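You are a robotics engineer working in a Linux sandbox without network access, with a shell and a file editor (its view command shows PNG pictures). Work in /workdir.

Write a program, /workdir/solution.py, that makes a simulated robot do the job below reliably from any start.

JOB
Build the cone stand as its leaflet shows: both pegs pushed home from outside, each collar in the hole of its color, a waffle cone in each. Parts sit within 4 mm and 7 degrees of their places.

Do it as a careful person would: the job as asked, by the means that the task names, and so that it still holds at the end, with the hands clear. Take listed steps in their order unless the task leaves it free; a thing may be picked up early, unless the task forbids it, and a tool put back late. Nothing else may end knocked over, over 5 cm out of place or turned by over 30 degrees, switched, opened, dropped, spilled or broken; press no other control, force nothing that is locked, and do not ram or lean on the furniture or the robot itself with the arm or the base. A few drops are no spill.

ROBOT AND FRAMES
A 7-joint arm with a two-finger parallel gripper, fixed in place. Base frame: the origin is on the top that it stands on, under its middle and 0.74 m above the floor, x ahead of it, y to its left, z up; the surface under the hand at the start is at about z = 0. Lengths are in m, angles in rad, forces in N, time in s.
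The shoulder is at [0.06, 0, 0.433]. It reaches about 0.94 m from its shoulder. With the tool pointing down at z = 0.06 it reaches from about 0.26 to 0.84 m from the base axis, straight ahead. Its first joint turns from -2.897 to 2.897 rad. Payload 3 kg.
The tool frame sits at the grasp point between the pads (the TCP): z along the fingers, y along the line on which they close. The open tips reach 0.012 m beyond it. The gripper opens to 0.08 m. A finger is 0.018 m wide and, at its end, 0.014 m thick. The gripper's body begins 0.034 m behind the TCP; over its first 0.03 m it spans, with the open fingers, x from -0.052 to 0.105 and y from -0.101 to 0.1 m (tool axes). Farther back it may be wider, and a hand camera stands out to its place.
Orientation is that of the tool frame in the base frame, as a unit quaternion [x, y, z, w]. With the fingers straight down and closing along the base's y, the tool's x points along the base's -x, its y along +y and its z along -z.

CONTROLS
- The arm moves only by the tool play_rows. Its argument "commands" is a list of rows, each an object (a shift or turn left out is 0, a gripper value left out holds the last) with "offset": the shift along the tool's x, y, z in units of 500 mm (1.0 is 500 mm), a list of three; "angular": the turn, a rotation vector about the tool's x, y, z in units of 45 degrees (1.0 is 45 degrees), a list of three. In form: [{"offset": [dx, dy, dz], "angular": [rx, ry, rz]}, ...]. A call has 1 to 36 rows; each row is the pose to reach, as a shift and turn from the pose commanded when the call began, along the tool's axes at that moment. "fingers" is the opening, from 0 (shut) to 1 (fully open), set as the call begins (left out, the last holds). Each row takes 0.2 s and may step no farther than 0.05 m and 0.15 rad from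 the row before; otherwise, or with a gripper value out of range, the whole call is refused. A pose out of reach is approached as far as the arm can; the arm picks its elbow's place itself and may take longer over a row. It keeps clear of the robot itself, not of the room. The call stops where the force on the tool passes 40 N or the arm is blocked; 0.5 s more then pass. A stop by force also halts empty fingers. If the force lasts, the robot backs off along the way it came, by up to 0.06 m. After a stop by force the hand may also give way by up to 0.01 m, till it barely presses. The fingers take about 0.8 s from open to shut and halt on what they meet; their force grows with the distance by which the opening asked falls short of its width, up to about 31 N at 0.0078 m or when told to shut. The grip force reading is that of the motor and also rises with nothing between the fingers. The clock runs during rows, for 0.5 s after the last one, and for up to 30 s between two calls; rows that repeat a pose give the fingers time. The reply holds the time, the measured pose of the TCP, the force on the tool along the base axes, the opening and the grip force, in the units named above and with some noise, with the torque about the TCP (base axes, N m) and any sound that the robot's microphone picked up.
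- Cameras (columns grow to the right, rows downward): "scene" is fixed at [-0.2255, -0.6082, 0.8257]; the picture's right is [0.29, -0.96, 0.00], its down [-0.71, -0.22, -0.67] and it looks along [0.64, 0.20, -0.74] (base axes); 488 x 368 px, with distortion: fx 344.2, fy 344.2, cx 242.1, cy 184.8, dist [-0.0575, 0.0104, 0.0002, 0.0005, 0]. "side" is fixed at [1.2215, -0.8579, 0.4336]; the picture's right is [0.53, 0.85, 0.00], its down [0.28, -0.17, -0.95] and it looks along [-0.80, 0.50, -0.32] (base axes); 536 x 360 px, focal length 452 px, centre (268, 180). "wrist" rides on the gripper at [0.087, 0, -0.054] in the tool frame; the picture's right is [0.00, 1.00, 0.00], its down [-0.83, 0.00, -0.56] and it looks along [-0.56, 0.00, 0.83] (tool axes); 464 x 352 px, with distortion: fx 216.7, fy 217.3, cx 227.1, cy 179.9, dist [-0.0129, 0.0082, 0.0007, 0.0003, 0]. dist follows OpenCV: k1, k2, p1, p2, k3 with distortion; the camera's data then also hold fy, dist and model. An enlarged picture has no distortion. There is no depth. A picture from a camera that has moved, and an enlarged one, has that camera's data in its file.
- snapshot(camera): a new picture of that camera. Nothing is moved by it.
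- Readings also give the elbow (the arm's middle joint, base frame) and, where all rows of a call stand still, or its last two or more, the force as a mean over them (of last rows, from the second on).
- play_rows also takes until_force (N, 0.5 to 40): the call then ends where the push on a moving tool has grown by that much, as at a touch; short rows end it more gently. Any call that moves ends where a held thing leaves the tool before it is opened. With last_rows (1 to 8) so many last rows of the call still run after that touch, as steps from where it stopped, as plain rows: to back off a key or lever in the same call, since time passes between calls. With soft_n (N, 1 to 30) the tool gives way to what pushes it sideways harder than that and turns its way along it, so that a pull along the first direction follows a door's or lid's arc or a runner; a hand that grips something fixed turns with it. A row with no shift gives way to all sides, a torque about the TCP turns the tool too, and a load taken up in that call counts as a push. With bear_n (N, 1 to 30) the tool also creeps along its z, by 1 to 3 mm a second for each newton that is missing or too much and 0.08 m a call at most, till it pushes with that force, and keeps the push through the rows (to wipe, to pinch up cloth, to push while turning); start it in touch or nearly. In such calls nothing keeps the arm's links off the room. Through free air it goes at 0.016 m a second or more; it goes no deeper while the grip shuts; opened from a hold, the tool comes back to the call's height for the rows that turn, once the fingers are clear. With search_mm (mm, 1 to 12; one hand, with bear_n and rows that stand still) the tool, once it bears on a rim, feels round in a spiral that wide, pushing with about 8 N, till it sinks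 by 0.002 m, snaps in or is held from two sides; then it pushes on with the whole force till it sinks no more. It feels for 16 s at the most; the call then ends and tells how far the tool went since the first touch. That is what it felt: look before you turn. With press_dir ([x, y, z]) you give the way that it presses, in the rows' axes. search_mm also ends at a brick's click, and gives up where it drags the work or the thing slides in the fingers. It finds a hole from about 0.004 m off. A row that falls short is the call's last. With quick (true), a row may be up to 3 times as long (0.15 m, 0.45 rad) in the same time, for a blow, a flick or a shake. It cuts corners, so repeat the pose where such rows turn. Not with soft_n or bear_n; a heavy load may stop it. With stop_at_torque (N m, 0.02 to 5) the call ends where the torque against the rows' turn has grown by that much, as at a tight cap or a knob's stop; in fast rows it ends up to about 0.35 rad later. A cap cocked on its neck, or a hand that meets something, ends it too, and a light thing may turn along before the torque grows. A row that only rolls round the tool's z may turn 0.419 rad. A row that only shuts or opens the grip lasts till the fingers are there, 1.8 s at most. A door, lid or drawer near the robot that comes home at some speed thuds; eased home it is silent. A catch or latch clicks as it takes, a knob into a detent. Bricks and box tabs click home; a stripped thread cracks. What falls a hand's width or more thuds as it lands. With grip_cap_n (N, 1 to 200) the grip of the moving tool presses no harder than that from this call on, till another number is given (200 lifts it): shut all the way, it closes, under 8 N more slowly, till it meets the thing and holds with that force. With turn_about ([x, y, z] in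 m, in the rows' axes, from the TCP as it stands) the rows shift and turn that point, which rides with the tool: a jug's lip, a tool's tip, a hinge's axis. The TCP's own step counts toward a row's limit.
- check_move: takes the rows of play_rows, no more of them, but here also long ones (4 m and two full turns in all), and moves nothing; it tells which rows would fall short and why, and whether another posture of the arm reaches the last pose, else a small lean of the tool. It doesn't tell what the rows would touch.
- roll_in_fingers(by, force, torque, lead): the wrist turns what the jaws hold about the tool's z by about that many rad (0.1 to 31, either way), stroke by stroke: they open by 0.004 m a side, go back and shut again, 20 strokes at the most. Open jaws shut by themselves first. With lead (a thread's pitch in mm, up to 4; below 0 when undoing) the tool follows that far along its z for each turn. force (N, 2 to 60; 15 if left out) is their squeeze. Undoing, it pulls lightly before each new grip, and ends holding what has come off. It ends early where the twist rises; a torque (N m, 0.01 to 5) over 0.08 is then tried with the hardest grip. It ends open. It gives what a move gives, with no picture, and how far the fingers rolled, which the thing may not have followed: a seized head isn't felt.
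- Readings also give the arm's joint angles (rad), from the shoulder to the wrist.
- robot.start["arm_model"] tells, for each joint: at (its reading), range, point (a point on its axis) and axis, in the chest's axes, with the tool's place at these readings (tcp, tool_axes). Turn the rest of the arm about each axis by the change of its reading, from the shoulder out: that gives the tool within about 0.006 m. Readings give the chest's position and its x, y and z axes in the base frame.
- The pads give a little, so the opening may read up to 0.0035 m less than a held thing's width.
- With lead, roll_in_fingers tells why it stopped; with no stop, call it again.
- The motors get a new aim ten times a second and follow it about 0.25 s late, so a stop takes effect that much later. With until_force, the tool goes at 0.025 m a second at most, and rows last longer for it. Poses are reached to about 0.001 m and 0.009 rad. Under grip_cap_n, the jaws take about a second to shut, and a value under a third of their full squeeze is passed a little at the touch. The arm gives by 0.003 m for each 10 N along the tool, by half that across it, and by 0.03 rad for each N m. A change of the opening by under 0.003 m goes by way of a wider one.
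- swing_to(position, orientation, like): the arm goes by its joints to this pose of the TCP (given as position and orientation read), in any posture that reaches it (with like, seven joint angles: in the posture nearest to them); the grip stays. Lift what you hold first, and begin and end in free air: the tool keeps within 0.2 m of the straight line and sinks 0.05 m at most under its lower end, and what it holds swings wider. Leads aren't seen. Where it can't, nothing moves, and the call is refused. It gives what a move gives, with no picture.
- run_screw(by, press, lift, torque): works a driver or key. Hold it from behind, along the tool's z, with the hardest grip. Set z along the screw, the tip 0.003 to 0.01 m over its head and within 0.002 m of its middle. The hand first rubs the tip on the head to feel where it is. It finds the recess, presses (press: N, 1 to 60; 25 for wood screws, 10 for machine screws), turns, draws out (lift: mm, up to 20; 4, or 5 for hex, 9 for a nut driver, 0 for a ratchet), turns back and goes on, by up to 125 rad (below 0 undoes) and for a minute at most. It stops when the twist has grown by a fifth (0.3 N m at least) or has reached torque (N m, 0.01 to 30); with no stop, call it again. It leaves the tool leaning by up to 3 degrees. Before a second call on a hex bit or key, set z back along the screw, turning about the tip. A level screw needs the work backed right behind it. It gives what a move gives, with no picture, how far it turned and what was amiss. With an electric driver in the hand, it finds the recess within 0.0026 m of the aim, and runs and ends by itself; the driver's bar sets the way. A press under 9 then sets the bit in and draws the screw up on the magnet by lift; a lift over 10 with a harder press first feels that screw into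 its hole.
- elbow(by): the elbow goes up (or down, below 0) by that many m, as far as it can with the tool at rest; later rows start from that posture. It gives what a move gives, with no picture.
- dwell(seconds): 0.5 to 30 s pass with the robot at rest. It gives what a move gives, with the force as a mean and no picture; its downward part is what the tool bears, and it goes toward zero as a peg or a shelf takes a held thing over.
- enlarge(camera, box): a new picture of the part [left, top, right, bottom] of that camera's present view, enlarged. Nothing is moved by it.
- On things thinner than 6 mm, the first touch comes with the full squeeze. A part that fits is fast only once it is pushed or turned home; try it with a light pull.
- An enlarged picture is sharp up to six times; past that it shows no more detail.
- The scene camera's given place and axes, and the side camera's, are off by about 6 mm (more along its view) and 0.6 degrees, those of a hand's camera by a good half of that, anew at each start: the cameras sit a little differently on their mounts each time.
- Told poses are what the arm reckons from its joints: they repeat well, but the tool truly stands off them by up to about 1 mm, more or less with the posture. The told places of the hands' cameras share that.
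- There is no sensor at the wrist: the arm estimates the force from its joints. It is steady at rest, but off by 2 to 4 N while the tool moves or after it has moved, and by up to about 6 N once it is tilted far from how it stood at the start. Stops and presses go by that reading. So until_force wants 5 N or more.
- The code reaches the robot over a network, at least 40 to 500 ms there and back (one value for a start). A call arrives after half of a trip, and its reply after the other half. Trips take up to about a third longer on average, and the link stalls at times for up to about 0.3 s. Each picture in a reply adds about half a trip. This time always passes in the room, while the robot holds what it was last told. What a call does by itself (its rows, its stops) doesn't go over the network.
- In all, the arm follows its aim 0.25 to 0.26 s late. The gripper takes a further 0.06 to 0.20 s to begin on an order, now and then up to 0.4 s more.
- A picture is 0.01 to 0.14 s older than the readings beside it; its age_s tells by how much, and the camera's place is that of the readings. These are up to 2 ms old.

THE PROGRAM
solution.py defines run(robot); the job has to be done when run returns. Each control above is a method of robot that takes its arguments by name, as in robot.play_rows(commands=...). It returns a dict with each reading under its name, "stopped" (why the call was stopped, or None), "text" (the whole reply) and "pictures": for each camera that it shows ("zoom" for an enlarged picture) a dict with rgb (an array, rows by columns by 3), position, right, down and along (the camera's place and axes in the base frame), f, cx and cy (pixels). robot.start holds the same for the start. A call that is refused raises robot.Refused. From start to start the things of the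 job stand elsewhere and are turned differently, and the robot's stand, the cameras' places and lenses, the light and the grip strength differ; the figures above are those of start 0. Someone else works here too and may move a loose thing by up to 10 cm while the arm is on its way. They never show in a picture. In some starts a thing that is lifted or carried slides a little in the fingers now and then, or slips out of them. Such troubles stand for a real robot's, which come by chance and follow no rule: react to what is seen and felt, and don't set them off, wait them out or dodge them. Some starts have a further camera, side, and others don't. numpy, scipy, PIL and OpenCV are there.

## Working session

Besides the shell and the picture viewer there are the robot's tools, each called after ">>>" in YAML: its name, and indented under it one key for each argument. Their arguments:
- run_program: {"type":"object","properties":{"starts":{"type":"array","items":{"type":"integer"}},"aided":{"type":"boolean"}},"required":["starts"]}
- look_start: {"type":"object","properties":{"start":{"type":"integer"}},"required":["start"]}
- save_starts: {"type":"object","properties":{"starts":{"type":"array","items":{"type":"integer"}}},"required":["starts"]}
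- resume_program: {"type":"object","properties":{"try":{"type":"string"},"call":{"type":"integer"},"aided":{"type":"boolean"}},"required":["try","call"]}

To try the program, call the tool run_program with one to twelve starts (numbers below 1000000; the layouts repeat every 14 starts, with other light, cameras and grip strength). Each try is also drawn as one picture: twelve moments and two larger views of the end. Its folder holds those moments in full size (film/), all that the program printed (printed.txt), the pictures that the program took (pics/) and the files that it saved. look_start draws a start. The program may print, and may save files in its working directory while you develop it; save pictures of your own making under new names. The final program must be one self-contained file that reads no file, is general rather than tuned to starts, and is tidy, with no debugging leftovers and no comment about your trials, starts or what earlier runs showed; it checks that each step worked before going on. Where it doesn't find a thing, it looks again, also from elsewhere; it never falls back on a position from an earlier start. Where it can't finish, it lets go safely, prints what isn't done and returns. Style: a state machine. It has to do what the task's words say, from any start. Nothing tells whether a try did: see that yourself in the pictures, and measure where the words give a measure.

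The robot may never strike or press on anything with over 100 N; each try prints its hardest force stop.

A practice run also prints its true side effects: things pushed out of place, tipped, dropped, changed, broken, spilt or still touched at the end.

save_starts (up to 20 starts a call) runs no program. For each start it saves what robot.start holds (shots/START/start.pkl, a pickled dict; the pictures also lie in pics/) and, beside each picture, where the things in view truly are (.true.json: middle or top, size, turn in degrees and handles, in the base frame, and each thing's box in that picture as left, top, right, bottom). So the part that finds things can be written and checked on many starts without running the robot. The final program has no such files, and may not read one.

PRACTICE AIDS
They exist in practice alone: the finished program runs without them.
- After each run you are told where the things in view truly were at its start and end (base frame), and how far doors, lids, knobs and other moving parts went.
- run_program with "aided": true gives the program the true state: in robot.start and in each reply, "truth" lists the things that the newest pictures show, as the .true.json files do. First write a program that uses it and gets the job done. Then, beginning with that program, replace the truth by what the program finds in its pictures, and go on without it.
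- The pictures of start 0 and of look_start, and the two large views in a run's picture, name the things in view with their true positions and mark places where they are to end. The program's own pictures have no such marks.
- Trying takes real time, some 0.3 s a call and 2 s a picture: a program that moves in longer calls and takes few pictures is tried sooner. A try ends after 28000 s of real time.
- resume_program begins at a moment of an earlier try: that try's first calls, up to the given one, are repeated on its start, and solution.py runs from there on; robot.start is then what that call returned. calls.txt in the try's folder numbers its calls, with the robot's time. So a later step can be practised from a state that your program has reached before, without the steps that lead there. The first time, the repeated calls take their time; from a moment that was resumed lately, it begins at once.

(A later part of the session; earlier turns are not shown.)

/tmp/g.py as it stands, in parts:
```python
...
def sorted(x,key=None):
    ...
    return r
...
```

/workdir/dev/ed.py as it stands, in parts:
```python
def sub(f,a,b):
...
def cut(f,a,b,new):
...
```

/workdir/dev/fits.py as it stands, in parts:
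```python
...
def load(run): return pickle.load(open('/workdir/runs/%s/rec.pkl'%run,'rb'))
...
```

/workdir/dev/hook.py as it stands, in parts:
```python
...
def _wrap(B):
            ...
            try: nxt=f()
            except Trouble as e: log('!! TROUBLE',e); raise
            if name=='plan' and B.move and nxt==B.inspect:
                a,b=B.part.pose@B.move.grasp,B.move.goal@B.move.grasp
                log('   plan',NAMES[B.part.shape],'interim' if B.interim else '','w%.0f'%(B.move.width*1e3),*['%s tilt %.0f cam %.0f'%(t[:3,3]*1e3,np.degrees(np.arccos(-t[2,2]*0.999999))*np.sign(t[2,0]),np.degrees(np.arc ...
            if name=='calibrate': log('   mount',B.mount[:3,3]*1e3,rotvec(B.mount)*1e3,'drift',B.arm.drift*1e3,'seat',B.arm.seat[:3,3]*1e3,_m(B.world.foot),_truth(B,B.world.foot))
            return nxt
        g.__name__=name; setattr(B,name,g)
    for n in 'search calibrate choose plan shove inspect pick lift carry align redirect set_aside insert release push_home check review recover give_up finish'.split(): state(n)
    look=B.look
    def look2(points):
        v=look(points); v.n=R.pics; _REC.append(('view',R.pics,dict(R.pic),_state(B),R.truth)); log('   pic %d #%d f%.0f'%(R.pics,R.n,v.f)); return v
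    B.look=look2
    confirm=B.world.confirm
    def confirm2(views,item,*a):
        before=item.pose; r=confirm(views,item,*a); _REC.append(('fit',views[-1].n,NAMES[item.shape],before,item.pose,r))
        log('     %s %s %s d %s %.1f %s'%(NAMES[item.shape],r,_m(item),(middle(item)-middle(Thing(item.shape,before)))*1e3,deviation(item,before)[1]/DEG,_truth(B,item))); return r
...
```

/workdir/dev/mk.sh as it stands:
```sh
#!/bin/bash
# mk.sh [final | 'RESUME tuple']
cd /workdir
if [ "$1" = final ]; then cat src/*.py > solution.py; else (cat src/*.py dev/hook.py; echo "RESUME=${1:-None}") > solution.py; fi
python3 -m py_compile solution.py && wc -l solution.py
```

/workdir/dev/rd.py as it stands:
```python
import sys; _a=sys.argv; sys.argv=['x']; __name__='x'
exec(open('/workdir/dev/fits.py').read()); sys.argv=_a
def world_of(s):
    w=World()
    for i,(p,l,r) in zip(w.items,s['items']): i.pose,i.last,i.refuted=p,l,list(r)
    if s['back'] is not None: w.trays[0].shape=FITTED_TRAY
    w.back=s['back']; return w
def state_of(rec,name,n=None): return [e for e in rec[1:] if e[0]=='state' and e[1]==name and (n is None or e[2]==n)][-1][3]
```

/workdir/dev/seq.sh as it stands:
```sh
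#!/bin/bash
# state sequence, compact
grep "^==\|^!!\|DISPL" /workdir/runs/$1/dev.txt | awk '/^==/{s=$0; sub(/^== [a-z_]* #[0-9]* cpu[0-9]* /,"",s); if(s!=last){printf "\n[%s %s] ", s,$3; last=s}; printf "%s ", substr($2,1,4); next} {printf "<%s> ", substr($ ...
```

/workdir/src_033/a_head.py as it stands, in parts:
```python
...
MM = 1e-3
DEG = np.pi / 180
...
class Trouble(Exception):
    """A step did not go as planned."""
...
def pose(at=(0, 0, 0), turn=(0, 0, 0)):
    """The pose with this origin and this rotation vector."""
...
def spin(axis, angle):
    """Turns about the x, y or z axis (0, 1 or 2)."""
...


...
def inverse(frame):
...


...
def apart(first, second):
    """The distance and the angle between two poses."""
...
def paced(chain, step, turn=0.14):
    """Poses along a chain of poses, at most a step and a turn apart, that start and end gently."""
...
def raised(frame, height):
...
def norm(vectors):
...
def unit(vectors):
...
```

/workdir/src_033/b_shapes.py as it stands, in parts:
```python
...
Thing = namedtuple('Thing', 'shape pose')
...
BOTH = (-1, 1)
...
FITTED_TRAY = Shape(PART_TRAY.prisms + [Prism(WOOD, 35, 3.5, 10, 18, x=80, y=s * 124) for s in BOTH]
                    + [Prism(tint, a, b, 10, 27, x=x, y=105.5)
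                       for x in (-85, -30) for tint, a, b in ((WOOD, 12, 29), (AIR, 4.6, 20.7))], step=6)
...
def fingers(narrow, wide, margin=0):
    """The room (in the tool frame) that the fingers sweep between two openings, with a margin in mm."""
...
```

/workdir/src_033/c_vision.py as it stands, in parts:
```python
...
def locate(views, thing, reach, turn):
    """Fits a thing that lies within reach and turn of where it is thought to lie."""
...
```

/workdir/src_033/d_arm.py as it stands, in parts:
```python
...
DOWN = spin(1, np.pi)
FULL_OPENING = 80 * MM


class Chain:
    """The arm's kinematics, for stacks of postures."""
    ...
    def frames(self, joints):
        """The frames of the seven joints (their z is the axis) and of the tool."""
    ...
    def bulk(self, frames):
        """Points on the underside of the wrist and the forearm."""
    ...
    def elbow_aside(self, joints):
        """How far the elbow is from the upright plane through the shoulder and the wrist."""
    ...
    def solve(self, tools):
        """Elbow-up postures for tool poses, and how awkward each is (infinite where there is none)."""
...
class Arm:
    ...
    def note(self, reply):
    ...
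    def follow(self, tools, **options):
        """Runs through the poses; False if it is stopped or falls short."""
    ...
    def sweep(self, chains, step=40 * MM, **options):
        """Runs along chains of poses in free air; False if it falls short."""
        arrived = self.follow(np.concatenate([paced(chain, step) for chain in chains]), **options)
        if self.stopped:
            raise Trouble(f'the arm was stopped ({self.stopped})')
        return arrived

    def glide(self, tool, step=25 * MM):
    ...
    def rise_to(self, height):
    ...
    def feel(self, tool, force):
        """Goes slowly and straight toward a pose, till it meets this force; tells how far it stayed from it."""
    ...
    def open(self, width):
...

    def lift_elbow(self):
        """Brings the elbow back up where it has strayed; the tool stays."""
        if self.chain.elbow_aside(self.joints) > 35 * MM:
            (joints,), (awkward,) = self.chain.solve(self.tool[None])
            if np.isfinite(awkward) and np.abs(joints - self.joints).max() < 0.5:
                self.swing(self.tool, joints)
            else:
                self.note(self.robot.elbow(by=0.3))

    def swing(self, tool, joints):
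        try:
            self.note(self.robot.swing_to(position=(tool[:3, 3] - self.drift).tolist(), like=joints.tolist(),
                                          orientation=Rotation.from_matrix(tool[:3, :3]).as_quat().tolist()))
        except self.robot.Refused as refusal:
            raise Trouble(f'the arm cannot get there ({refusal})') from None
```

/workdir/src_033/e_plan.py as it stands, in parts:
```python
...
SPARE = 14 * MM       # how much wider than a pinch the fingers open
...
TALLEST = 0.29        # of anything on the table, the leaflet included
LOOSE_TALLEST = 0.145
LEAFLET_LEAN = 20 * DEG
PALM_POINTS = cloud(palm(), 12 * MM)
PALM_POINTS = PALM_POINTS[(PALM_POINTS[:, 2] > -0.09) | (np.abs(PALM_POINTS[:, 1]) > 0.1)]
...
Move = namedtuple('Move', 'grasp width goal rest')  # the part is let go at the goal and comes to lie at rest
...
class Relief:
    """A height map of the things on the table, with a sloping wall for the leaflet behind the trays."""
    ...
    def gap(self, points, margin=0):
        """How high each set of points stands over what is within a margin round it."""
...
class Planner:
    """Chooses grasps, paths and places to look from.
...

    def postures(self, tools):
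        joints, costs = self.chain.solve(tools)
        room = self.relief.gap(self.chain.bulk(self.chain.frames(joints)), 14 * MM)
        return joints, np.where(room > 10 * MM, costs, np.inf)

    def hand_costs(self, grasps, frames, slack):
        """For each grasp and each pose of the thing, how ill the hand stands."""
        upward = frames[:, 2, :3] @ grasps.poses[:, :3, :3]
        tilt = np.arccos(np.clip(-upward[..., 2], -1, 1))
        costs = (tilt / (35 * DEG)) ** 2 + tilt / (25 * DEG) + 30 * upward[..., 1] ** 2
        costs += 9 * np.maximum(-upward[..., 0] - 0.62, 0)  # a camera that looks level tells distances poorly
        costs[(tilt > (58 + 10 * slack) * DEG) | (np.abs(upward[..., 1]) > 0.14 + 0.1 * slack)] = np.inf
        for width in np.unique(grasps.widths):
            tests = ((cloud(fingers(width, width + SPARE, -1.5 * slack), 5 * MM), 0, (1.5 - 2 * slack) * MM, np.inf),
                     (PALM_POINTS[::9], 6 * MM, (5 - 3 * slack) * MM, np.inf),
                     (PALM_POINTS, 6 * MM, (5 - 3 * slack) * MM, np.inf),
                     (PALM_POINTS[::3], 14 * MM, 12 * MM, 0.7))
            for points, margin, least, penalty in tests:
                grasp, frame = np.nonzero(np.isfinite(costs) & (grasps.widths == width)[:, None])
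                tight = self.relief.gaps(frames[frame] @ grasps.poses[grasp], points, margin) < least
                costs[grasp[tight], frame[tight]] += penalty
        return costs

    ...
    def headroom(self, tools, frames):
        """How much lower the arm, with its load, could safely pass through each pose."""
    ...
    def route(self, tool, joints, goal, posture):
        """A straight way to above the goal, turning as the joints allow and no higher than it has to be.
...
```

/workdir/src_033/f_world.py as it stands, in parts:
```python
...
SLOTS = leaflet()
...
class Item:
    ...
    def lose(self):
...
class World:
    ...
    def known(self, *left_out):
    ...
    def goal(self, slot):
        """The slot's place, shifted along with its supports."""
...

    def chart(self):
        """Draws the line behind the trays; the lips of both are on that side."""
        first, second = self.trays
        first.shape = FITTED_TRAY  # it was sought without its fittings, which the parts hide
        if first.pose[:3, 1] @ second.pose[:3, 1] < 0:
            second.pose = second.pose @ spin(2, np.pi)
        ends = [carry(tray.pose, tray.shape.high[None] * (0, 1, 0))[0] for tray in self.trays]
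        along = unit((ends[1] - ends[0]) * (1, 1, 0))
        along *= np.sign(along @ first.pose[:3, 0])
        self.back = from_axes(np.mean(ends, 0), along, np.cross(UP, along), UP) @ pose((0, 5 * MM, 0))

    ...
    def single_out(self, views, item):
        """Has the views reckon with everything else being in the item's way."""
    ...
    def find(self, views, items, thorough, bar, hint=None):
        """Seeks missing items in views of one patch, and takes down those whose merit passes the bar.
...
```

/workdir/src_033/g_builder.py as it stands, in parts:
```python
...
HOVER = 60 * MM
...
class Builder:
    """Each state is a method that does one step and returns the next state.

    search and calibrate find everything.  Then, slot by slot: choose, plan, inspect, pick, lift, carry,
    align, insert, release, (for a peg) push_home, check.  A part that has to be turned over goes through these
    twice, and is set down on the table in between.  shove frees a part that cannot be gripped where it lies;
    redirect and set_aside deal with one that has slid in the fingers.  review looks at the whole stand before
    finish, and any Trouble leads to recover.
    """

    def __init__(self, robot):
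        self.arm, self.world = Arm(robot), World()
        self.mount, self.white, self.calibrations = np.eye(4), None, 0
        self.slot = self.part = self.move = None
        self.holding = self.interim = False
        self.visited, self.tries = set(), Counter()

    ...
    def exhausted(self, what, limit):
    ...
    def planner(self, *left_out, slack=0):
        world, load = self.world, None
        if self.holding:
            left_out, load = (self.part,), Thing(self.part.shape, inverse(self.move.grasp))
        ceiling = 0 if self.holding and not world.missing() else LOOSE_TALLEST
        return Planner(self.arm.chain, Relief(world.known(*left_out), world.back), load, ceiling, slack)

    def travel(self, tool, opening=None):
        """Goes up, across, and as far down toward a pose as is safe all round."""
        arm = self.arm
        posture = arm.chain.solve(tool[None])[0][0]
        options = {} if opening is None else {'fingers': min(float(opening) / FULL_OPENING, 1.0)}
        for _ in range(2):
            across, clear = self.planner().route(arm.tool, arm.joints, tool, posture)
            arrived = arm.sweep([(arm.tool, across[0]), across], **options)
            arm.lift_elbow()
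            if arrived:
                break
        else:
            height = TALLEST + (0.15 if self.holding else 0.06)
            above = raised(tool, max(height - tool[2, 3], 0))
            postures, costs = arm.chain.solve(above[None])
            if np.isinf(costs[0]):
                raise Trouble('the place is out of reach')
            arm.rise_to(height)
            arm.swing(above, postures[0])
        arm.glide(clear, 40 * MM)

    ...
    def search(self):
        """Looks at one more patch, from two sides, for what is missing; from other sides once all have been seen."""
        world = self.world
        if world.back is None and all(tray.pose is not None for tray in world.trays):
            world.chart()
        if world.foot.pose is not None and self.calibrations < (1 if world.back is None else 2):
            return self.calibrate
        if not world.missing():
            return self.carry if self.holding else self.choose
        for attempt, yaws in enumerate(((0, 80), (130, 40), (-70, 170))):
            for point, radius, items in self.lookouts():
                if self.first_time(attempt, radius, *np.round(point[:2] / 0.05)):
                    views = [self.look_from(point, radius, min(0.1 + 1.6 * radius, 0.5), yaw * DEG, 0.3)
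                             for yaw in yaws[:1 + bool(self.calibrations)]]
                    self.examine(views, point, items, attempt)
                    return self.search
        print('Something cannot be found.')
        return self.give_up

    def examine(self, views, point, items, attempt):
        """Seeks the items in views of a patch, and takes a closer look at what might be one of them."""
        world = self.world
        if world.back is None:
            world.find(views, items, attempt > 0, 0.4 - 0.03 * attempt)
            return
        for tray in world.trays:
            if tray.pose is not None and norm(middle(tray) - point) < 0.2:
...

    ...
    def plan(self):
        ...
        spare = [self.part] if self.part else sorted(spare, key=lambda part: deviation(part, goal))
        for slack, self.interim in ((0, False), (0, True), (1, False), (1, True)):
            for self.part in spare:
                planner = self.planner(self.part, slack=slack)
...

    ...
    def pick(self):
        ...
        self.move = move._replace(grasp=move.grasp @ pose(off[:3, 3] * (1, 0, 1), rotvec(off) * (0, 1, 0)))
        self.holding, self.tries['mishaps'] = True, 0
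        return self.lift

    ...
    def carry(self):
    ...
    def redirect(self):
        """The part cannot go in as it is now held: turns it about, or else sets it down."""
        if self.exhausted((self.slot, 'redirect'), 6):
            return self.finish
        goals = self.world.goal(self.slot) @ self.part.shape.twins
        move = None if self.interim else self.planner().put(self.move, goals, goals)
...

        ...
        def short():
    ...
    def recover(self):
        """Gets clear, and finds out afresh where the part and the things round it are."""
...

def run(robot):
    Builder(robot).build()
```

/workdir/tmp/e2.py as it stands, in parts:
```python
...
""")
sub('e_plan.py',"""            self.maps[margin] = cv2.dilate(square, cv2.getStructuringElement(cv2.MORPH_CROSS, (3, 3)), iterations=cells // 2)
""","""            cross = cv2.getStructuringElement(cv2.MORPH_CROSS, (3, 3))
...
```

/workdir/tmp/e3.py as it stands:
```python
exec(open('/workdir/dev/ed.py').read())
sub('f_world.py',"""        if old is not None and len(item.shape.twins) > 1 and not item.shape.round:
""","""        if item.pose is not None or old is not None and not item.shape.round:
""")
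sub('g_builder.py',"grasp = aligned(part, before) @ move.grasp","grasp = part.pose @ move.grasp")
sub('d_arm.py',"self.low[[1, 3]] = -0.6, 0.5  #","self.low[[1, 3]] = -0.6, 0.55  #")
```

View /workdir/tmp/a.png

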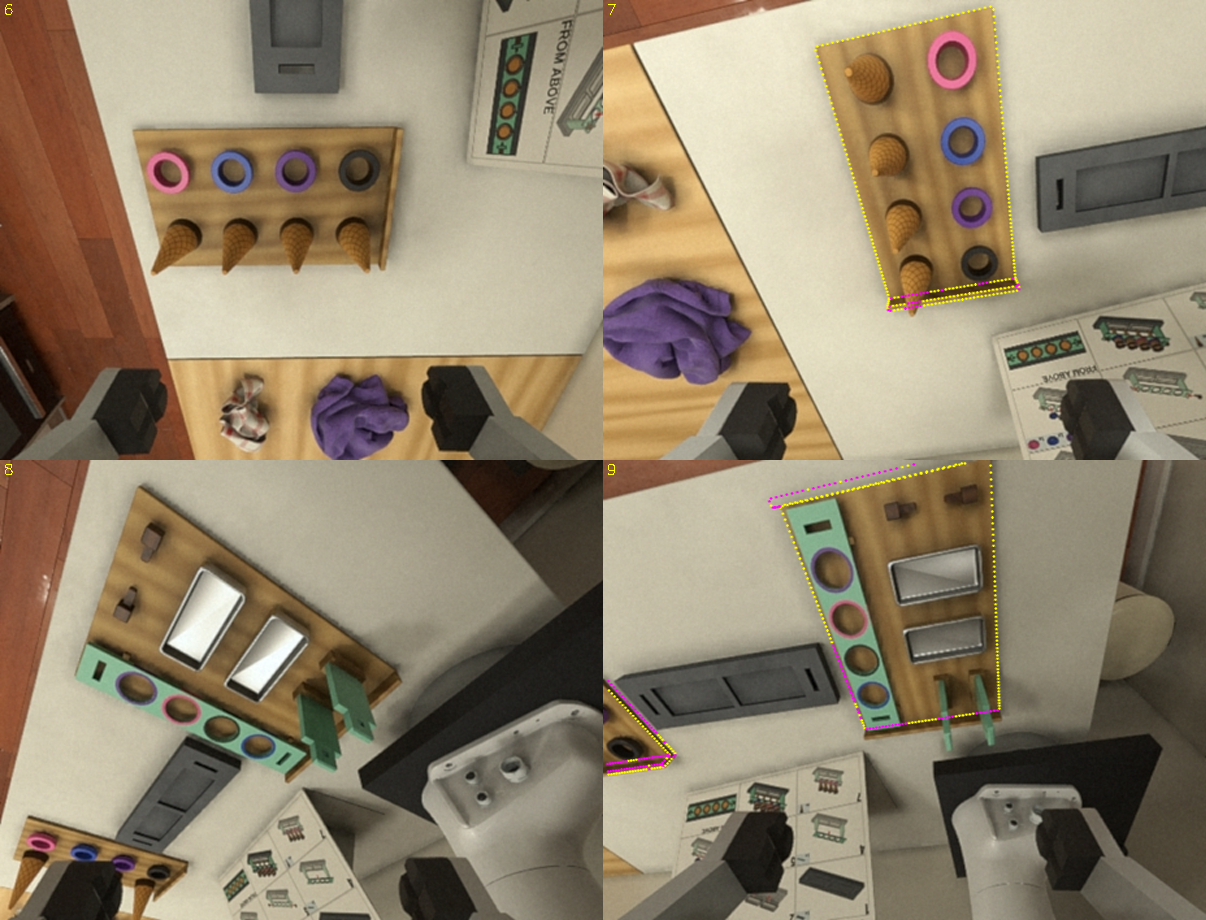

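```bash
cd /workdir; cat > tmp/e.py <<'EOF'
exec(open('/workdir/dev/ed.py').read())
cut('f_world.py','    def chart(self):','        ends = [carry(tray.pose','''    def chart(self, views):
        """Draws the line behind the trays, on the side on which the views show their lips best."""
        def facing(tray, way):
            self.single_out(views, tray)
            frame = tray.pose @ spin(2, np.pi * (tray.pose[:3, 1] @ way < 0))
            return locate(views, Thing(tray.shape, frame), 12 * MM, 2 * DEG)

        first, second = self.trays
        pairs = [[facing(tray, side * first.pose[:3, 1]) for tray in self.trays] for side in BOTH]
        first.pose, second.pose = (match.pose for match in max(pairs, key=lambda pair: sum(m.evidence for m in pair)))
        first.shape = FITTED_TRAY  # it was sought without its fittings, which the parts hide
''')
sub('g_builder.py','''            world.chart()''','''            world.chart(self.overviews)''')
sub('g_builder.py','''        self.visited, self.tries = set(), Counter()''','''        self.visited, self.tries, self.overviews = set(), Counter(), []''')
sub('g_builder.py','''            world.find(views, items, attempt > 0, 0.4 - 0.03 * attempt)
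''','''            world.find(views, items, attempt > 0, 0.4 - 0.03 * attempt)
            self.overviews += views if self.calibrations else []
''')
EOF
python3 tmp/e.py; grep -n "STOP\|TROU" runs/033_start51/dev.txt | head -8 | cut -c1-260; n=$(grep -n "STOP" runs/033_start51/dev.txt | head -1 | cut -d: -f1); sed -n "$((n-75)),$((n+14))p" runs/033_start51/dev.txt | grep -v "True sup\|TRUTH" | cut -c1-200; cat tmp/j3.py
```

```text
112:   #52 t144 14 until=10 [ 146.9 -315.4   44.1] F [ 3.1 -0.1  3.9] w17.2 q357 -0.3 1.8 0.2 -1.2 STOP stopped in row 13: the force on the tool changed by as much as was asked; the commanded pose now lies on the row's line, as far along as the tool got stoppe
113:!! TROUBLE the way is not free (stopped in row 13: the force on the tool changed by as much as was asked; the commanded pose now lies on the row's line, as far along as the tool got)
197:   #88 t242 32 finge=0.21 [ 160.7 -309.2  187.6] F [ 2.3  0.3 -1.4] w16.4 q357 -2.5 -1.2 0.1 -0.1 STOP stopped in row 22: the arm was blocked (arm near the robot's body); the commanded pose is now the measured one stops so far: 1 | stopped in row 22: the a
198:!! TROUBLE the arm was stopped (stopped in row 22: the arm was blocked (arm near the robot's body); the commanded pose is now the measured one)
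201:   #90 t244 5  [ 160.9 -309.3  187.6] F [ 2.5 -0.7 -1.6] w16.4 q357 -2.5 -1.2 0.1 -0.1 STOP stopped in row 2: the arm was blocked (arm near the robot's body); the commanded pose is now the measured one stops so far: 2 | stopped in row 2: the arm was blocke
202:!! TROUBLE the arm was stopped (stopped in row 2: the arm was blocked (arm near the robot's body); the commanded pose is now the measured one)
205:   #92 t247 5  [ 160.9 -309.3  187.6] F [ 1.6  2.1 -1.8] w16.4 q357 -2.4 -1.2 0.1 -0.1 STOP stopped in row 2: the arm was blocked (arm near the robot's body); the commanded pose is now the measured one stops so far: 3 | stopped in row 2: the arm was blocke
206:!! TROUBLE the arm was stopped (stopped in row 2: the arm was blocked (arm near the robot's body); the commanded pose is now the measured one)
     missing []
== search #24 cpu23 
== calibrate #24 cpu23 
   #25 t73 17 finge=1.00 [ 489.6 -343.4  205.8] F [3.3 0.6 1.3] w80.1 q357 -0.1 0.1 0.6 -3.2  
   #26 t74 2  [ 488.  -342.6  205.9] F [3.3 0.1 1.1] w80.1 q357 -0.1 0.1 0.6 -3.2  
   pic 10 #27 f220
   #28 t78 16 finge=1.00 [ 449.  -346.   205.6] F [ 4.4 -0.2  0.2] w80.1 q357 -0.4 0.3 0.5 -1.8  
   pic 11 #29 f220
   #30 t82 16 finge=1.00 [ 445.1 -305.8  205.3] F [ 2.1 -2.2 -0.7] w80.1 q357 -0.7 0.4 0.4 -0.3  
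   #31 t83 elbow by=0.30 [ 445.1 -305.9  205.4] F [ 3.1 -0.3 -2.2] w80.1 q357 -0.5 0.3 0.4 -0.2  out of reach, approached as far as the arm can: row 1
   pic 12 #32 f220
   #33 t87 14 finge=1.00 [ 478.3 -297.6  205.1] F [ 3.  -0.1 -1.5] w80.1 q357 -0.7 0.4 0.5 1.1  
   #34 t88 elbow by=0.30 [ 478.4 -297.7  205.5] F [ 2.7 -0.2 -2.3] w80.1 q357 -0.5 0.2 0.5 1.2  out of reach, approached as far as the arm can: row 1
   pic 13 #35 f218
   mount [ 0.5 -0.5  2.5] [-2.5  4.7 -0.5] drift [ 1. -1. -0.] seat [ 86.8   0.  -53.9] sup 0.90 col 0.82 seen 0.67 ERR [-0.3 -0.   0.4] yaw 0.7 tilt 0.2/0
== search #35 cpu24 
   #36 t94 20 finge=1.00 [ 731.4 -337.   279.8] F [ 2.5  0.  -0.7] w80.1 q357 -0.0 -0.0 1.3 -0.4  
   pic 14 #37 f265
   #38 t98 14 finge=1.00 [ 748.6 -356.9  279.1] F [ 0.8 -0.8 -1.6] w80.1 q357 0.2 -0.3 1.1 -1.7  
   pic 15 #39 f275
     found purple [ 704.6 -300.2   19.4] sup 0.86 col 0.71 seen 0.54 ERR [-0.4 -0.3  0.4] yaw 3.2 tilt 0.0/0
     found pink [ 705.5 -468.3   19.4] sup 0.89 col 0.65 seen 0.52 ERR [ 0.4 -0.4  0.4] yaw 7.4 tilt 0.0/0
     found black [ 704.4 -216.2   19.3] sup 0.87 col 0.59 seen 0.54 ERR [-0.7 -0.2  0.3] yaw -8.5 tilt 0.0/0
     found blue [ 705.1 -384.7   19.4] sup 0.93 col 0.71 seen 0.54 ERR [ 0.1 -0.7  0.4] yaw 9.2 tilt 0.0/0
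     found cone [ 798.9 -384.2   70.3] sup 0.90 col 0.83 seen 0.75 ERR [-0.1 -0.2  0.3] yaw -11.5 tilt 180.0/0
     found cone [ 798.8 -300.1   70.3] sup 0.86 col 0.79 seen 0.86 ERR [-0.2 -0.1  0.3] yaw -2.8 tilt 180.0/0
     found cone [ 798.6 -215.8   70.3] sup 0.84 col 0.71 seen 0.84 ERR [-0.5  0.2  0.3] yaw 5.3 tilt 180.0/0
     found cone [ 799.2 -468.    70.4] sup 0.89 col 0.77 seen 0.63 ERR [0.1 0.  0.5] yaw -1.8 tilt 180.0/0
     missing []
== search #39 cpu29 
   #40 t107 19 finge=1.00 [ 157.  -336.5  281.6] F [ 1.9 -0.4 -0.5] w80.1 q357 -0.3 -0.4 0.8 -0.6  
   #41 t108 2  [ 157.3 -335.2  279.8] F [ 1.8 -0.8  1. ] w80.1 q357 -0.3 -0.4 0.8 -0.6  
   pic 16 #42 f265
   #43 t112 17 finge=1.00 [ 128.6 -386.8  273.8] F [ 1.7  0.6 -1. ] w80.1 q357 -0.7 -0.2 0.6 -2.6  
   #44 t113 elbow by=0.30 [ 128.5 -386.8  273.8] F [ 1.5  0.6 -0.6] w80.1 q357 -0.7 -0.2 0.6 -2.6  out of reach, approached as far as the arm can: row 1
   pic 17 #45 f260
     found dish [  94.2 -314.8   21.3] sup 0.71 col 0.80 seen 0.68 ERR [0.2 1.2 0.3] yaw 1.0 tilt 0.0/0
     found dish [  94.4 -398.3   21.1] sup 0.60 col 0.74 seen 0.67 ERR [0.4 2.7 0.2] yaw 0.6 tilt 0.0/0
     found upright [  53.5 -225.4   76.1] sup 0.70 col 0.84 seen 0.55 ERR [-0.6  0.5  0.1] yaw 0.8 tilt 0.0/0
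     found upright [ 108.7 -225.    76.1] sup 0.70 col 0.90 seen 0.44 ERR [-0.4  1.   0.2] yaw 0.1 tilt 0.1/0
     found rack [ 219.4 -335.    22.5] sup 0.82 col 0.49 seen 0.78 ERR [0.4 1.  0.5] yaw 0.4 tilt 0.0/0
     found peg [ 123.9 -475.2   19.3] sup 0.66 col 0.84 seen 0.36 ERR [0.8 0.7 0.3] yaw -0.3 tilt 0.0/0
     found peg [  56.8 -475.8   19.3] sup 0.58 col 0.50 seen 0.28 ERR [0.8 0.1 0.3] yaw 1.5 tilt 0.0/0
     missing []
== search #45 cpu41 
== choose #45 cpu41 
== plan #45 cpu41 left dish
   plan dish  w3 [ 148.8 -313.8   33.5] tilt 0 cam 91 [ 351.4 -316.3   39.2] tilt -0 cam -94
== inspect #45 cpu42 left dish
   #46 t132 27 finge=0.21 [ 148.3 -313.   177.4] F [ 1.2 -1.2 -1.1] w17.2 q357 -1.3 0.7 0.3 -0.2  
   #47 t133 elbow by=0.30 [ 148.3 -313.1  177.4] F [ 2.9 -0.7 -0.2] w17.2 q357 -1.3 0.4 0.2 -0.0  out of reach, approached as far as the arm can: row 1
   pic 18 #48 f237
== pick #48 cpu43 left dish
   #49 t139 19 until=10 [ 147.4 -314.4   93.2] F [ 3.1 -0.4 -0.2] w17.2 q357 -0.3 1.5 0.1 -0.9  
   pic 19 #50 f216
     ftray None sup 0.81 col 0.72 seen 0.18 d [0. 0. 0.] 0.0 
     upright None sup 0.00 col 0.00 seen 0.00 d [0. 0. 0.] 0.0 ERR [-1.1  0.1  0.1] yaw 0.7 tilt 0.0/0
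     upright None sup 0.80 col 0.91 seen 0.23 d [0. 0. 0.] 0.0 ERR [-0.9  0.4  0.2] yaw 0.1 tilt 0.1/0
     peg None sup 0.00 col 0.00 seen 0.00 d [0. 0. 0.] 0.0 ERR [ 0.4 -0.1  0.4] yaw 1.4 tilt 0.0/0
   pic 20 #51 f402
   #52 t144 14 until=10 [ 146.9 -315.4   44.1] F [ 3.1 -0.1  3.9] w17.2 q357 -0.3 1.8 0.2 -1.2 STOP stopped in row 13: the force on the tool changed by as much as was asked; the commanded pose now lie
!! TROUBLE the way is not free (stopped in row 13: the force on the tool changed by as much as was asked; the commanded pose now lies on the row's line, as far along as the tool got)
== recover #52 cpu44 left dish
   #53 t145 4  [ 146.8 -315.4   44.2] F [3.2 0.2 2.4] w17.2 q357 -0.3 1.8 0.2 -1.2  
   #54 t149 11  [ 147.  -315.5  219.7] F [ 1.6 -0.8 -1.8] w17.2 q357 -1.6 1.2 0.8 -0.6  
== search #54 cpu44 left dish
   #55 t155 19 finge=1.00 [ 148.3 -334.   288.1] F [ 1.   0.9 -0.8] w80.1 q357 -1.8 0.4 1.0 -1.2  
   #56 t156 elbow by=0.30 [ 148.1 -334.2  288.1] F [ 2.2 -0.2  0.3] w80.1 q357 -2.3 -0.1 0.9 -0.8  out of reach, approached as far as the arm can: row 1
   pic 21 #57 f251
   #58 t161 19 finge=1.00 [  79.1 -386.9  285. ] F [2.5 0.6 0.2] w80.1 q357 -2.5 0.3 0.7 -3.1  
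   #59 t162 elbow by=0.30 [  79.1 -386.8  284.9] F [2.3 0.7 0.6] w80.1 q357 -2.5 0.3 0.7 -3.1  out of reach, approached as far as the arm can: row 1
   pic 22 #60 f236
     found dish [  77.8 -287.5   21. ] sup 0.80 col 0.77 seen 0.68 ERR [-0.2  2.5  0. ] yaw 0.6 tilt 0.0/0
exec(open('/workdir/dev/rd.py').read())
np.set_printoptions(suppress=True,precision=2,linewidth=200)
import glob
for d in sorted(glob.glob('/workdir/runs/024*')+glob.glob('/workdir/runs/03[123]*')):
    rec=pickle.load(open(d+'/rec.pkl','rb')); ch=Chain(rec[0])
    S=[e for e in rec[1:] if e[0] in('state','view')]
    q=np.array([e[3]['joints'] for e in S]); aside=np.array([ch.elbow_aside(x) for x in q])
    txt=open(d+'/dev.txt').read()
    print(d[-11:],'q4max',np.sort(q[:,3])[-4:],'q3',np.percentile(np.abs(q[:,2]),[50,90,100]),'q5',np.percentile(np.abs(q[:,4]),[90,100]),'aside',np.percentile(aside,[50,90,100]),'flipped %.0f%%'%(100*(np.abs(q[:,2])>1.57).mean()),'swings',txt.count('swing_to'),'elbow',txt.count('elbow by'),'blocked',txt.count('was blocked'))
```

```bash
cd /workdir; cat > tmp/j4.py <<'EOF'
exec(open('/workdir/dev/rd.py').read())
np.set_printoptions(suppress=True,precision=2,linewidth=200)
for run in sys.argv[1:]:
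    rec=load(run); ch=Chain(rec[0]); print(run); out=[]
    for e in rec[1:]:
        if e[0]!='view': continue
        s=e[3]; q=s['joints']
        if abs(q[2])<0.5 : out.append('.'); continue
        w=world_of(s); pl=Planner(ch,Relief(w.known(),w.back),None,LOOSE_TALLEST,0)
        tool=s['tool']
        if s['holding'] or pl.headroom(tool[None],ch.frames(q[None]))[0]<-0.005: out.append('_'); continue
        (p,),(a,)=ch.solve(tool[None])
        P=np.linspace(q,p,int(np.abs(p-q).max()/0.4)+2); F=ch.frames(P); T=F[7]@inverse(F[7,0])@tool
        dev=apart(T,tool)[0].max(); h=pl.headroom(T,F).min()
        out.append('[%.1f %s d%.0f h%.0f]'%(q[2],'inf' if np.isinf(a) else '',dev*1e3,h*1e3))
    print(''.join(out)[:2200])
EOF
python3 tmp/j4.py 024_start27 033_start46 033_start51 033_start49 032_start40
```

```text
024_start27
................[-0.8  d7 h97][-1.3 inf d19 h-16]_[-2.5  d81 h29][-2.5  d89 h26][-2.4 inf d6 h-4]____[-2.6  d188 h23][-2.8  d118 h23][-2.4  d79 h-1]____[-2.6  d266 h23][-2.6  d366 h22][-2.2 inf d48 h-19][-2.2 inf d51 h-19][-2.2 inf d51 h-19]__[-2.3  d77 h28][-2.4  d45 h29][-2.4 inf d30 h-10][-2.4 inf d31 h-11][-2.4 inf d31 h-11].............._.[1.5  d7 h60][1.3  d14 h47].........................................[-0.7  d6 h-5]__....................................[-0.7  d6 h-5]__........
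033_start46
...[0.5  d3 h8][0.8  d6 h8]...........[-0.8  d9 h96][-0.7  d9 h136][-0.8  d7 h137][-1.9 inf d9 h-7]____[-2.5  d75 h21][-2.5  d130 h22][-2.4  d79 h0]_[-0.8  d10 h115][-0.7  d6 h115][-0.7  d1 h-1][-0.7  d2 h0]......[-0.6 inf d2 h13][-0.6 inf d2 h8][-0.6 inf d2 h8][-0.6 inf d2 h8]....................._.[1.3  d15 h58][1.2  d5 h58]......................................___........................
033_start51
......[0.6  d14 h66].[-0.5  d6 h64].......[-0.7  d5 h96][-1.3 inf d8 h-6]..[-2.3  d91 h18][-2.5  d86 h28][-2.5  d83 h-0]____[-2.5  d127 h23][-2.6  d190 h22]
033_start49
.[0.5  d3 h6]....[0.5  d12 h69].........[-0.6  d4 h95].........[-0.5  d3 h-3].............................._.[1.3  d18 h41][1.1  d12 h47].........................................................__[0.5  d6 h34]....................[-0.6  d5 h-4]__........
032_start40
............[-0.5  d7 h22]...[-0.7  d4 h95][-0.9  d3 h-3]......[-0.6  d4 h-3]......[-0.6  d2 h9][-0.6  d2 h9][-0.6  d2 h9]................[0.6  d8 h99]...._.[1.7  d31 h27][1.5  d29 h31].........................................[-0.6  d5 h-4]............[-0.6  d6 h-5]__..............._..............................
```

```bash
cd /workdir; cat > tmp/j5.py <<'EOF'
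exec(open('/workdir/dev/rd.py').read())
np.set_printoptions(suppress=True,precision=3,linewidth=200)
rec=load('033_start51'); ch=Chain(rec[0]); print(ch.low,ch.high)
q=np.tile(ch.USUAL,(6,1)); q[:,3]=[2.6,2.7,2.8,2.9,2.97,3.07]; F=ch.frames(q); print(norm((F[4]-F[1])[:,:3,3]), F[1][0][:3,3])
import glob
for d in sorted(glob.glob('/workdir/runs/03[123]*')):
    rec=pickle.load(open(d+'/rec.pkl','rb')); ch=Chain(rec[0]); out=[]
    for e in rec[1:]:
        if e[0]=='state' and e[1]=='inspect':
            s=e[3]; m=Move(*s['move']); T=np.array([s['items'][s['part']][0]@m.grasp,m.goal@m.grasp])
            q,c=ch.solve(T); F=ch.frames(q); dd=norm((F[4]-F[1])[:,:2,3])
            if dd.min()<0.28: out.append('%s %.3f/%.3f t%.0f'%(SLOTS[s['slot']].name[-7:],*dd,np.degrees(np.arccos(-T[0,2,2]*.99999))))
    print(d[-11:],' | '.join(out)[:260])
EOF
python3 tmp/j5.py
```

```text
[-2.862 -0.6   -2.862  0.55  -2.862 -0.576 -3.648] [2.862 1.728 2.862 3.037 2.862 3.124 2.077]
[0.352 0.321 0.289 0.257 0.234 0.202] [ 0.06  -0.     0.433]
031_start32 ft dish 0.237/0.386 t5 | upright 0.241/0.411 t30 | upright 0.247/0.555 t30 | rack 0.255/0.372 t0
031_start33 ft dish 0.245/0.314 t0 | upright 0.244/0.374 t25 | upright 0.239/0.582 t25 |  collar 0.285/0.269 t1
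031_start34 ft dish 0.245/0.310 t0 | upright 0.244/0.378 t25 | upright 0.241/0.571 t25
031_start35 ft dish 0.234/0.431 t0 | upright 0.250/0.448 t30 | upright 0.240/0.619 t30 |  collar 0.271/0.524 t39 |  collar 0.232/0.306 t1
031_start36 ft dish 0.248/0.318 t0 | upright 0.247/0.384 t25 | upright 0.243/0.579 t25
031_start37 ft dish 0.239/0.340 t0 | upright 0.238/0.402 t25 | upright 0.234/0.604 t25
032_start39 ft dish 0.234/0.395 t0 | ft dish 0.234/0.395 t0 | upright 0.239/0.401 t25 | upright 0.245/0.571 t25 | rack 0.271/0.401 t0
032_start40 ft dish 0.248/0.331 t0 | upright 0.245/0.392 t25 | upright 0.239/0.599 t25
032_start41 ft dish 0.235/0.340 t0 | upright 0.233/0.403 t25 | upright 0.243/0.617 t30
032_start42 ft dish 0.245/0.322 t0 | upright 0.244/0.388 t25 | upright 0.240/0.584 t25
032_start43 ft dish 0.235/0.281 t0 | upright 0.243/0.350 t25 | upright 0.236/0.533 t20 | rack 0.268/0.369 t0 | eft peg 0.397/0.255 t0
032_start44 ft dish 0.233/0.370 t0 | ft dish 0.252/0.335 t5 | upright 0.236/0.385 t25 | upright 0.242/0.546 t25 | rack 0.271/0.376 t0
033_start45 ft dish 0.238/0.415 t0 | upright 0.237/0.415 t25 | upright 0.235/0.591 t25
033_start46 ft dish 0.237/0.385 t5 | ht dish 0.246/0.450 t0 | ht dish 0.248/0.450 t0 | upright 0.244/0.413 t30 | upright 0.243/0.410 t30 | upright 0.248/0.552 t30 | rack 0.255/0.371 t0
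033_start47 ft dish 0.245/0.314 t0 | upright 0.244/0.375 t25 | upright 0.239/0.582 t25
033_start48 ft dish 0.248/0.406 t0 | ft dish 0.249/0.406 t0 | ft dish 0.248/0.406 t0 | upright 0.247/0.574 t25 | upright 0.242/0.382 t25
033_start49 ft dish 0.236/0.432 t0 | upright 0.233/0.430 t25 | upright 0.240/0.617 t30
033_start50 ft dish 0.246/0.317 t0 | upright 0.245/0.383 t25 | upright 0.240/0.577 t25 |  collar 0.247/0.312 t1
033_start51 ft dish 0.238/0.342 t0 | ht dish 0.222/0.526 t5
033_start52 ft dish 0.236/0.402 t0 | upright 0.239/0.570 t25 | upright 0.247/0.384 t25 | rack 0.274/0.397 t0 | rack 0.273/0.397 t0 | eft peg 0.256/0.514 t0
```

```bash
cd /workdir; cat > tmp/e.py <<'EOF'
exec(open('/workdir/dev/ed.py').read())
cut('d_arm.py','    def lift_elbow(self):','    def swing(self','''    def lift_elbow(self):
        if self.chain.elbow_aside(self.joints) > ELBOW_STRAY:
            self.note(self.robot.elbow(by=0.3))

''')
sub('d_arm.py','''FULL_OPENING = 80 * MM
''','''FULL_OPENING = 80 * MM
ELBOW_STRAY = 35 * MM  # how far the elbow may be off to the side
''')
sub('d_arm.py','''        """Runs along chains of poses in free air; False if it falls short."""
        arrived = self.follow(np.concatenate([paced(chain, step) for chain in chains]), **options)
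        if self.stopped:
            raise Trouble(f'the arm was stopped ({self.stopped})')
        return arrived
''','''        """Runs along chains of poses in free air; False if it falls short.  It backs away from its own body."""
        arrived = self.follow(np.concatenate([paced(chain, step) for chain in chains]), **options)
        if reason := self.stopped:
            if 'body' in reason:
                self.feel(pose(50 * MM * unit(self.tool[:3, 3] * (1, 1, 0))) @ self.tool, 7)
            raise Trouble(f'the arm was stopped ({reason})')
        return arrived
''')
cut('e_plan.py','    def postures(self, tools):','    def hand_costs(','''    def postures(self, tools):
        joints, costs = self.chain.solve(tools)
        frames = self.chain.frames(joints)
        costs += 60 * np.maximum(FOLDED - norm((frames[4] - frames[1])[:, :2, 3]), 0)
        return joints, np.where(self.relief.gap(self.chain.bulk(frames), 14 * MM) > 10 * MM, costs, np.inf)

''')
sub('e_plan.py','''LOOSE_TALLEST = 0.145
''','''LOOSE_TALLEST = 0.145
FOLDED = 0.262        # a wrist that is nearer to the shoulder's axis cannot rise straight up
''')
s=open('/workdir/src/e_plan.py').read().rstrip('\n')+'''

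    def unwinding(self, tool, joints):
        """Poses and postures that lead a strayed arm back to its elbow-up posture; none if there is no room here."""
        if abs(joints[2]) < 0.6 and self.chain.elbow_aside(joints) < ELBOW_STRAY:
            return []
        (posture,), (awkward,) = self.chain.solve(tool[None])
        postures = np.linspace(joints, posture, int(np.abs(posture - joints).max() / 0.45) + 2)
        frames = self.chain.frames(postures)
        tools = np.concatenate([frames[7, :-1] @ inverse(frames[7, 0]) @ tool, tool[None]])
        stray = apart(tools, tool)[0].max()
        safe = stray < 10 * MM or stray < 0.14 and self.headroom(tools, frames).min() > -5 * MM
        return list(zip(tools, postures))[1:] if safe and np.isfinite(awkward) else []

'''
open('/workdir/src/e_plan.py','w').write(s+'\n')
sub('g_builder.py','''            across, clear = self.planner().route(arm.tool, arm.joints, tool, posture)
            arrived = arm.sweep([(arm.tool, across[0]), across], **options)
            arm.lift_elbow()
''','''            across, clear = planner.route(arm.tool, arm.joints, tool, posture)
            arrived = arm.sweep([(arm.tool, across[0]), across], **options)
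            for step in planner.unwinding(arm.tool, arm.joints):
                arm.swing(*step)
            arm.lift_elbow()
''')
sub('g_builder.py','''        arm = self.arm
        posture = arm.chain.solve(tool[None])[0][0]
''','''        arm, planner = self.arm, self.planner()
        posture = arm.chain.solve(tool[None])[0][0]
''')
sub('g_builder.py','''        for slack, self.interim in ((0, False), (0, True), (1, False), (1, True)):
''','''        ready = self.part is None or all(map(world.filled, slot.supports))  # or else it has to make way
        for slack, self.interim in [(slack, aside) for slack in (0, 1) for aside in (False, True) if aside or ready]:
''')
sub('g_builder.py','''        if self.exhausted((self.slot, 'redirect'), 6):
            return self.finish
''','''        if self.exhausted('redirect', 5):
            return self.let_go
''')
sub('g_builder.py','''        self.holding, self.tries['mishaps'] = True, 0
''','''        self.holding, self.tries['mishaps'], self.tries['redirect'] = True, 0, 0
''')
sub('g_builder.py','''                    return self.carry
        return self.finish
''','''                    return self.carry
        return self.let_go

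    def let_go(self):
        """Sets the held part down right where it is, and has it sought anew."""
        arm = self.arm
        arm.feel(raised(arm.tool, -arm.tool[2, 3]), 6)
        self.part.pose, self.holding = arm.tool @ inverse(self.move.grasp), False
        arm.open(arm.width + SPARE)
        arm.rise_to(arm.tool[2, 3] + HOVER)
        return self.lose(self.part)
''')
cut('g_builder.py','''        arm = self.arm
        if self.holding:
            arm.feel(raised(arm.tool, -arm.tool[2, 3]), 6)''','''

def run(robot)''','''        if self.holding:
            self.let_go()
        self.arm.rise_to(TALLEST + 0.05)
''')
sub('g_builder.py','''    redirect and set_aside deal with one that has slid in the fingers.  review looks at the whole stand before
    finish, and any Trouble leads to recover.''','''    redirect, set_aside and let_go deal with one that has slid in the fingers.  review looks at the whole stand
    before finish, and any Trouble leads to recover.''')
EOF
python3 tmp/e.py; sed -i "s/redirect set_aside insert/redirect set_aside let_go insert/" dev/hook.py; tail -c 200 src/e_plan.py | cat -A | tail -4; head -2 src/f_world.py; tail -c 120 src_033/e_plan.py | cat -A | tail -3; awk 'length>120' src/*.py; tail -22 src/g_builder.py; dev/mk.sh "('033_start46',403,'plan')"
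```

```text
        safe = stray < 10 * MM or stray < 0.14 and self.headroom(tools, frames).min() > -5 * MM$
        return list(zip(tools, postures))[1:] if safe and np.isfinite(awkward) else []$
$
$
# ---------------------------------------------------------------- the stand, and what is known of the table

ools[:, 2, 3] = np.maximum(tools[:, 2, 3], needed)$
        return tools, raised(goal, max(lowest[-1] - goal[2, 3], 0))$
$
            part.pose, self.holding = arm.tool @ inverse(self.move.grasp), False
            self.lose(part)
        elif self.move and 1 * MM < arm.width < self.move.width + 6 * MM:
            arm.open(self.move.width + SPARE)
        arm.rise_to(0.22)
        if part and part.pose is not None and part not in world.built_in():
            self.lose(part)
        return self.search

    def give_up(self):
        self.tries['troubles'] = MOST_TROUBLES
        return self.set_aside if self.holding else self.finish

    def finish(self):
        """Sets down anything still held, and takes the hand clear."""
        if self.holding:
            self.let_go()
        self.arm.rise_to(TALLEST + 0.05)


def run(robot):
    Builder(robot).build()
2111 solution.py
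```

>>> resume_program:
  try: "033_start46"
  call: 403
  aided: true

```text
start 46: the program ran to its end; ended at 1516 s after 188 calls; force stops 1, the hardest at 40 N; side effects: none; picture: runs/034_start46/film.png
truly, at the start (base frame, m): slate foot middle [0.408, -0.298, 0.012], turned 11.0 degrees; drip dish middle [0.047, -0.303, 0.021], turned 0.0 degrees; upright middle [0.007, -0.213, 0.076], turned 0.0 degrees; locking peg middle [0.008, -0.463, 0.019], turned 0.0 degrees; drip dish middle [0.046, -0.388, 0.021], turned 0.0 degrees; upright middle [0.062, -0.213, 0.076], turned 0.0 degrees; locking peg middle [0.074, -0.463, 0.019], turned 180.0 degrees; cone rack middle [0.172, -0.324, 0.022], turned 90.0 degrees; cone collar middle [0.654, -0.467, 0.019], turned 0.0 degrees; waffle cone middle [0.748, -0.467, 0.07], turned 0.0 degrees; cone collar middle [0.654, -0.383, 0.019], turned 0.0 degrees; waffle cone middle [0.748, -0.383, 0.07], turned 0.0 degrees; cone collar middle [0.654, -0.299, 0.019], turned 0.0 degrees; waffle cone middle [0.748, -0.299, 0.07], turned 0.0 degrees; cone collar middle [0.654, -0.215, 0.019], turned 0.0 degrees; waffle cone middle [0.748, -0.215, 0.07], turned 0.0 degrees
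truly, at the end (base frame, m): slate foot middle [0.408, -0.298, 0.012], turned 11.0 degrees; drip dish middle [0.348, -0.308, 0.027], turned 11.0 degrees; upright middle [0.545, -0.271, 0.071], turned 11.0 degrees; locking peg middle [0.547, -0.27, 0.123], turned -169.0 degrees; drip dish middle [0.467, -0.285, 0.027], turned -169.0 degrees; upright middle [0.27, -0.324, 0.071], turned 11.0 degrees; locking peg middle [0.267, -0.324, 0.123], turned 11.0 degrees; cone rack middle [0.407, -0.297, 0.11], turned 11.0 degrees; cone collar middle [0.378, -0.304, 0.115], turned 80.0 degrees; waffle cone middle [0.499, -0.279, 0.103], turned 143.0 degrees; cone collar middle [0.499, -0.279, 0.115], turned 34.0 degrees; waffle cone middle [0.378, -0.304, 0.103], turned 22.0 degrees; cone collar middle [0.315, -0.315, 0.115], turned -34.0 degrees; waffle cone middle [0.315, -0.315, 0.103], turned 112.0 degrees; cone collar middle [0.439, -0.292, 0.115], turned 124.0 degrees; waffle cone middle [0.439, -0.292, 0.103], turned -137.0 degrees
The cone stand is built.
cpu 123 calls 591 pics 58
```

```bash
cd /workdir; dev/seq.sh 034_start46 | cut -c1-150 | head -50; dev/mk.sh
```

```text
[cone in the pink collar #403] plan 
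[cone in the pink collar (interim) #403] insp pick lift carr alig inse rele chec choo 
[pink collar (interim) #423] plan 
[pink collar #423] insp pick lift carr alig inse rele chec choo 
[cone in the pink collar #445] plan insp pick lift carr alig inse rele chec choo 
[cone in the black collar #472] plan 
[cone in the black collar (interim) #472] insp pick lift carr alig inse rele chec choo plan 
[cone in the black collar #490] insp pick lift carr alig inse rele chec choo 
[cone in the blue collar #513] plan 
[cone in the blue collar (interim) #513] insp pick lift carr alig inse rele chec choo plan 
[cone in the blue collar #533] insp pick lift carr alig inse rele chec choo 
[ #555] revi choo 
[left peg #563] plan push chec choo 
[right peg #571] plan push chec choo 
[ #582] revi fini 
2111 solution.py
```

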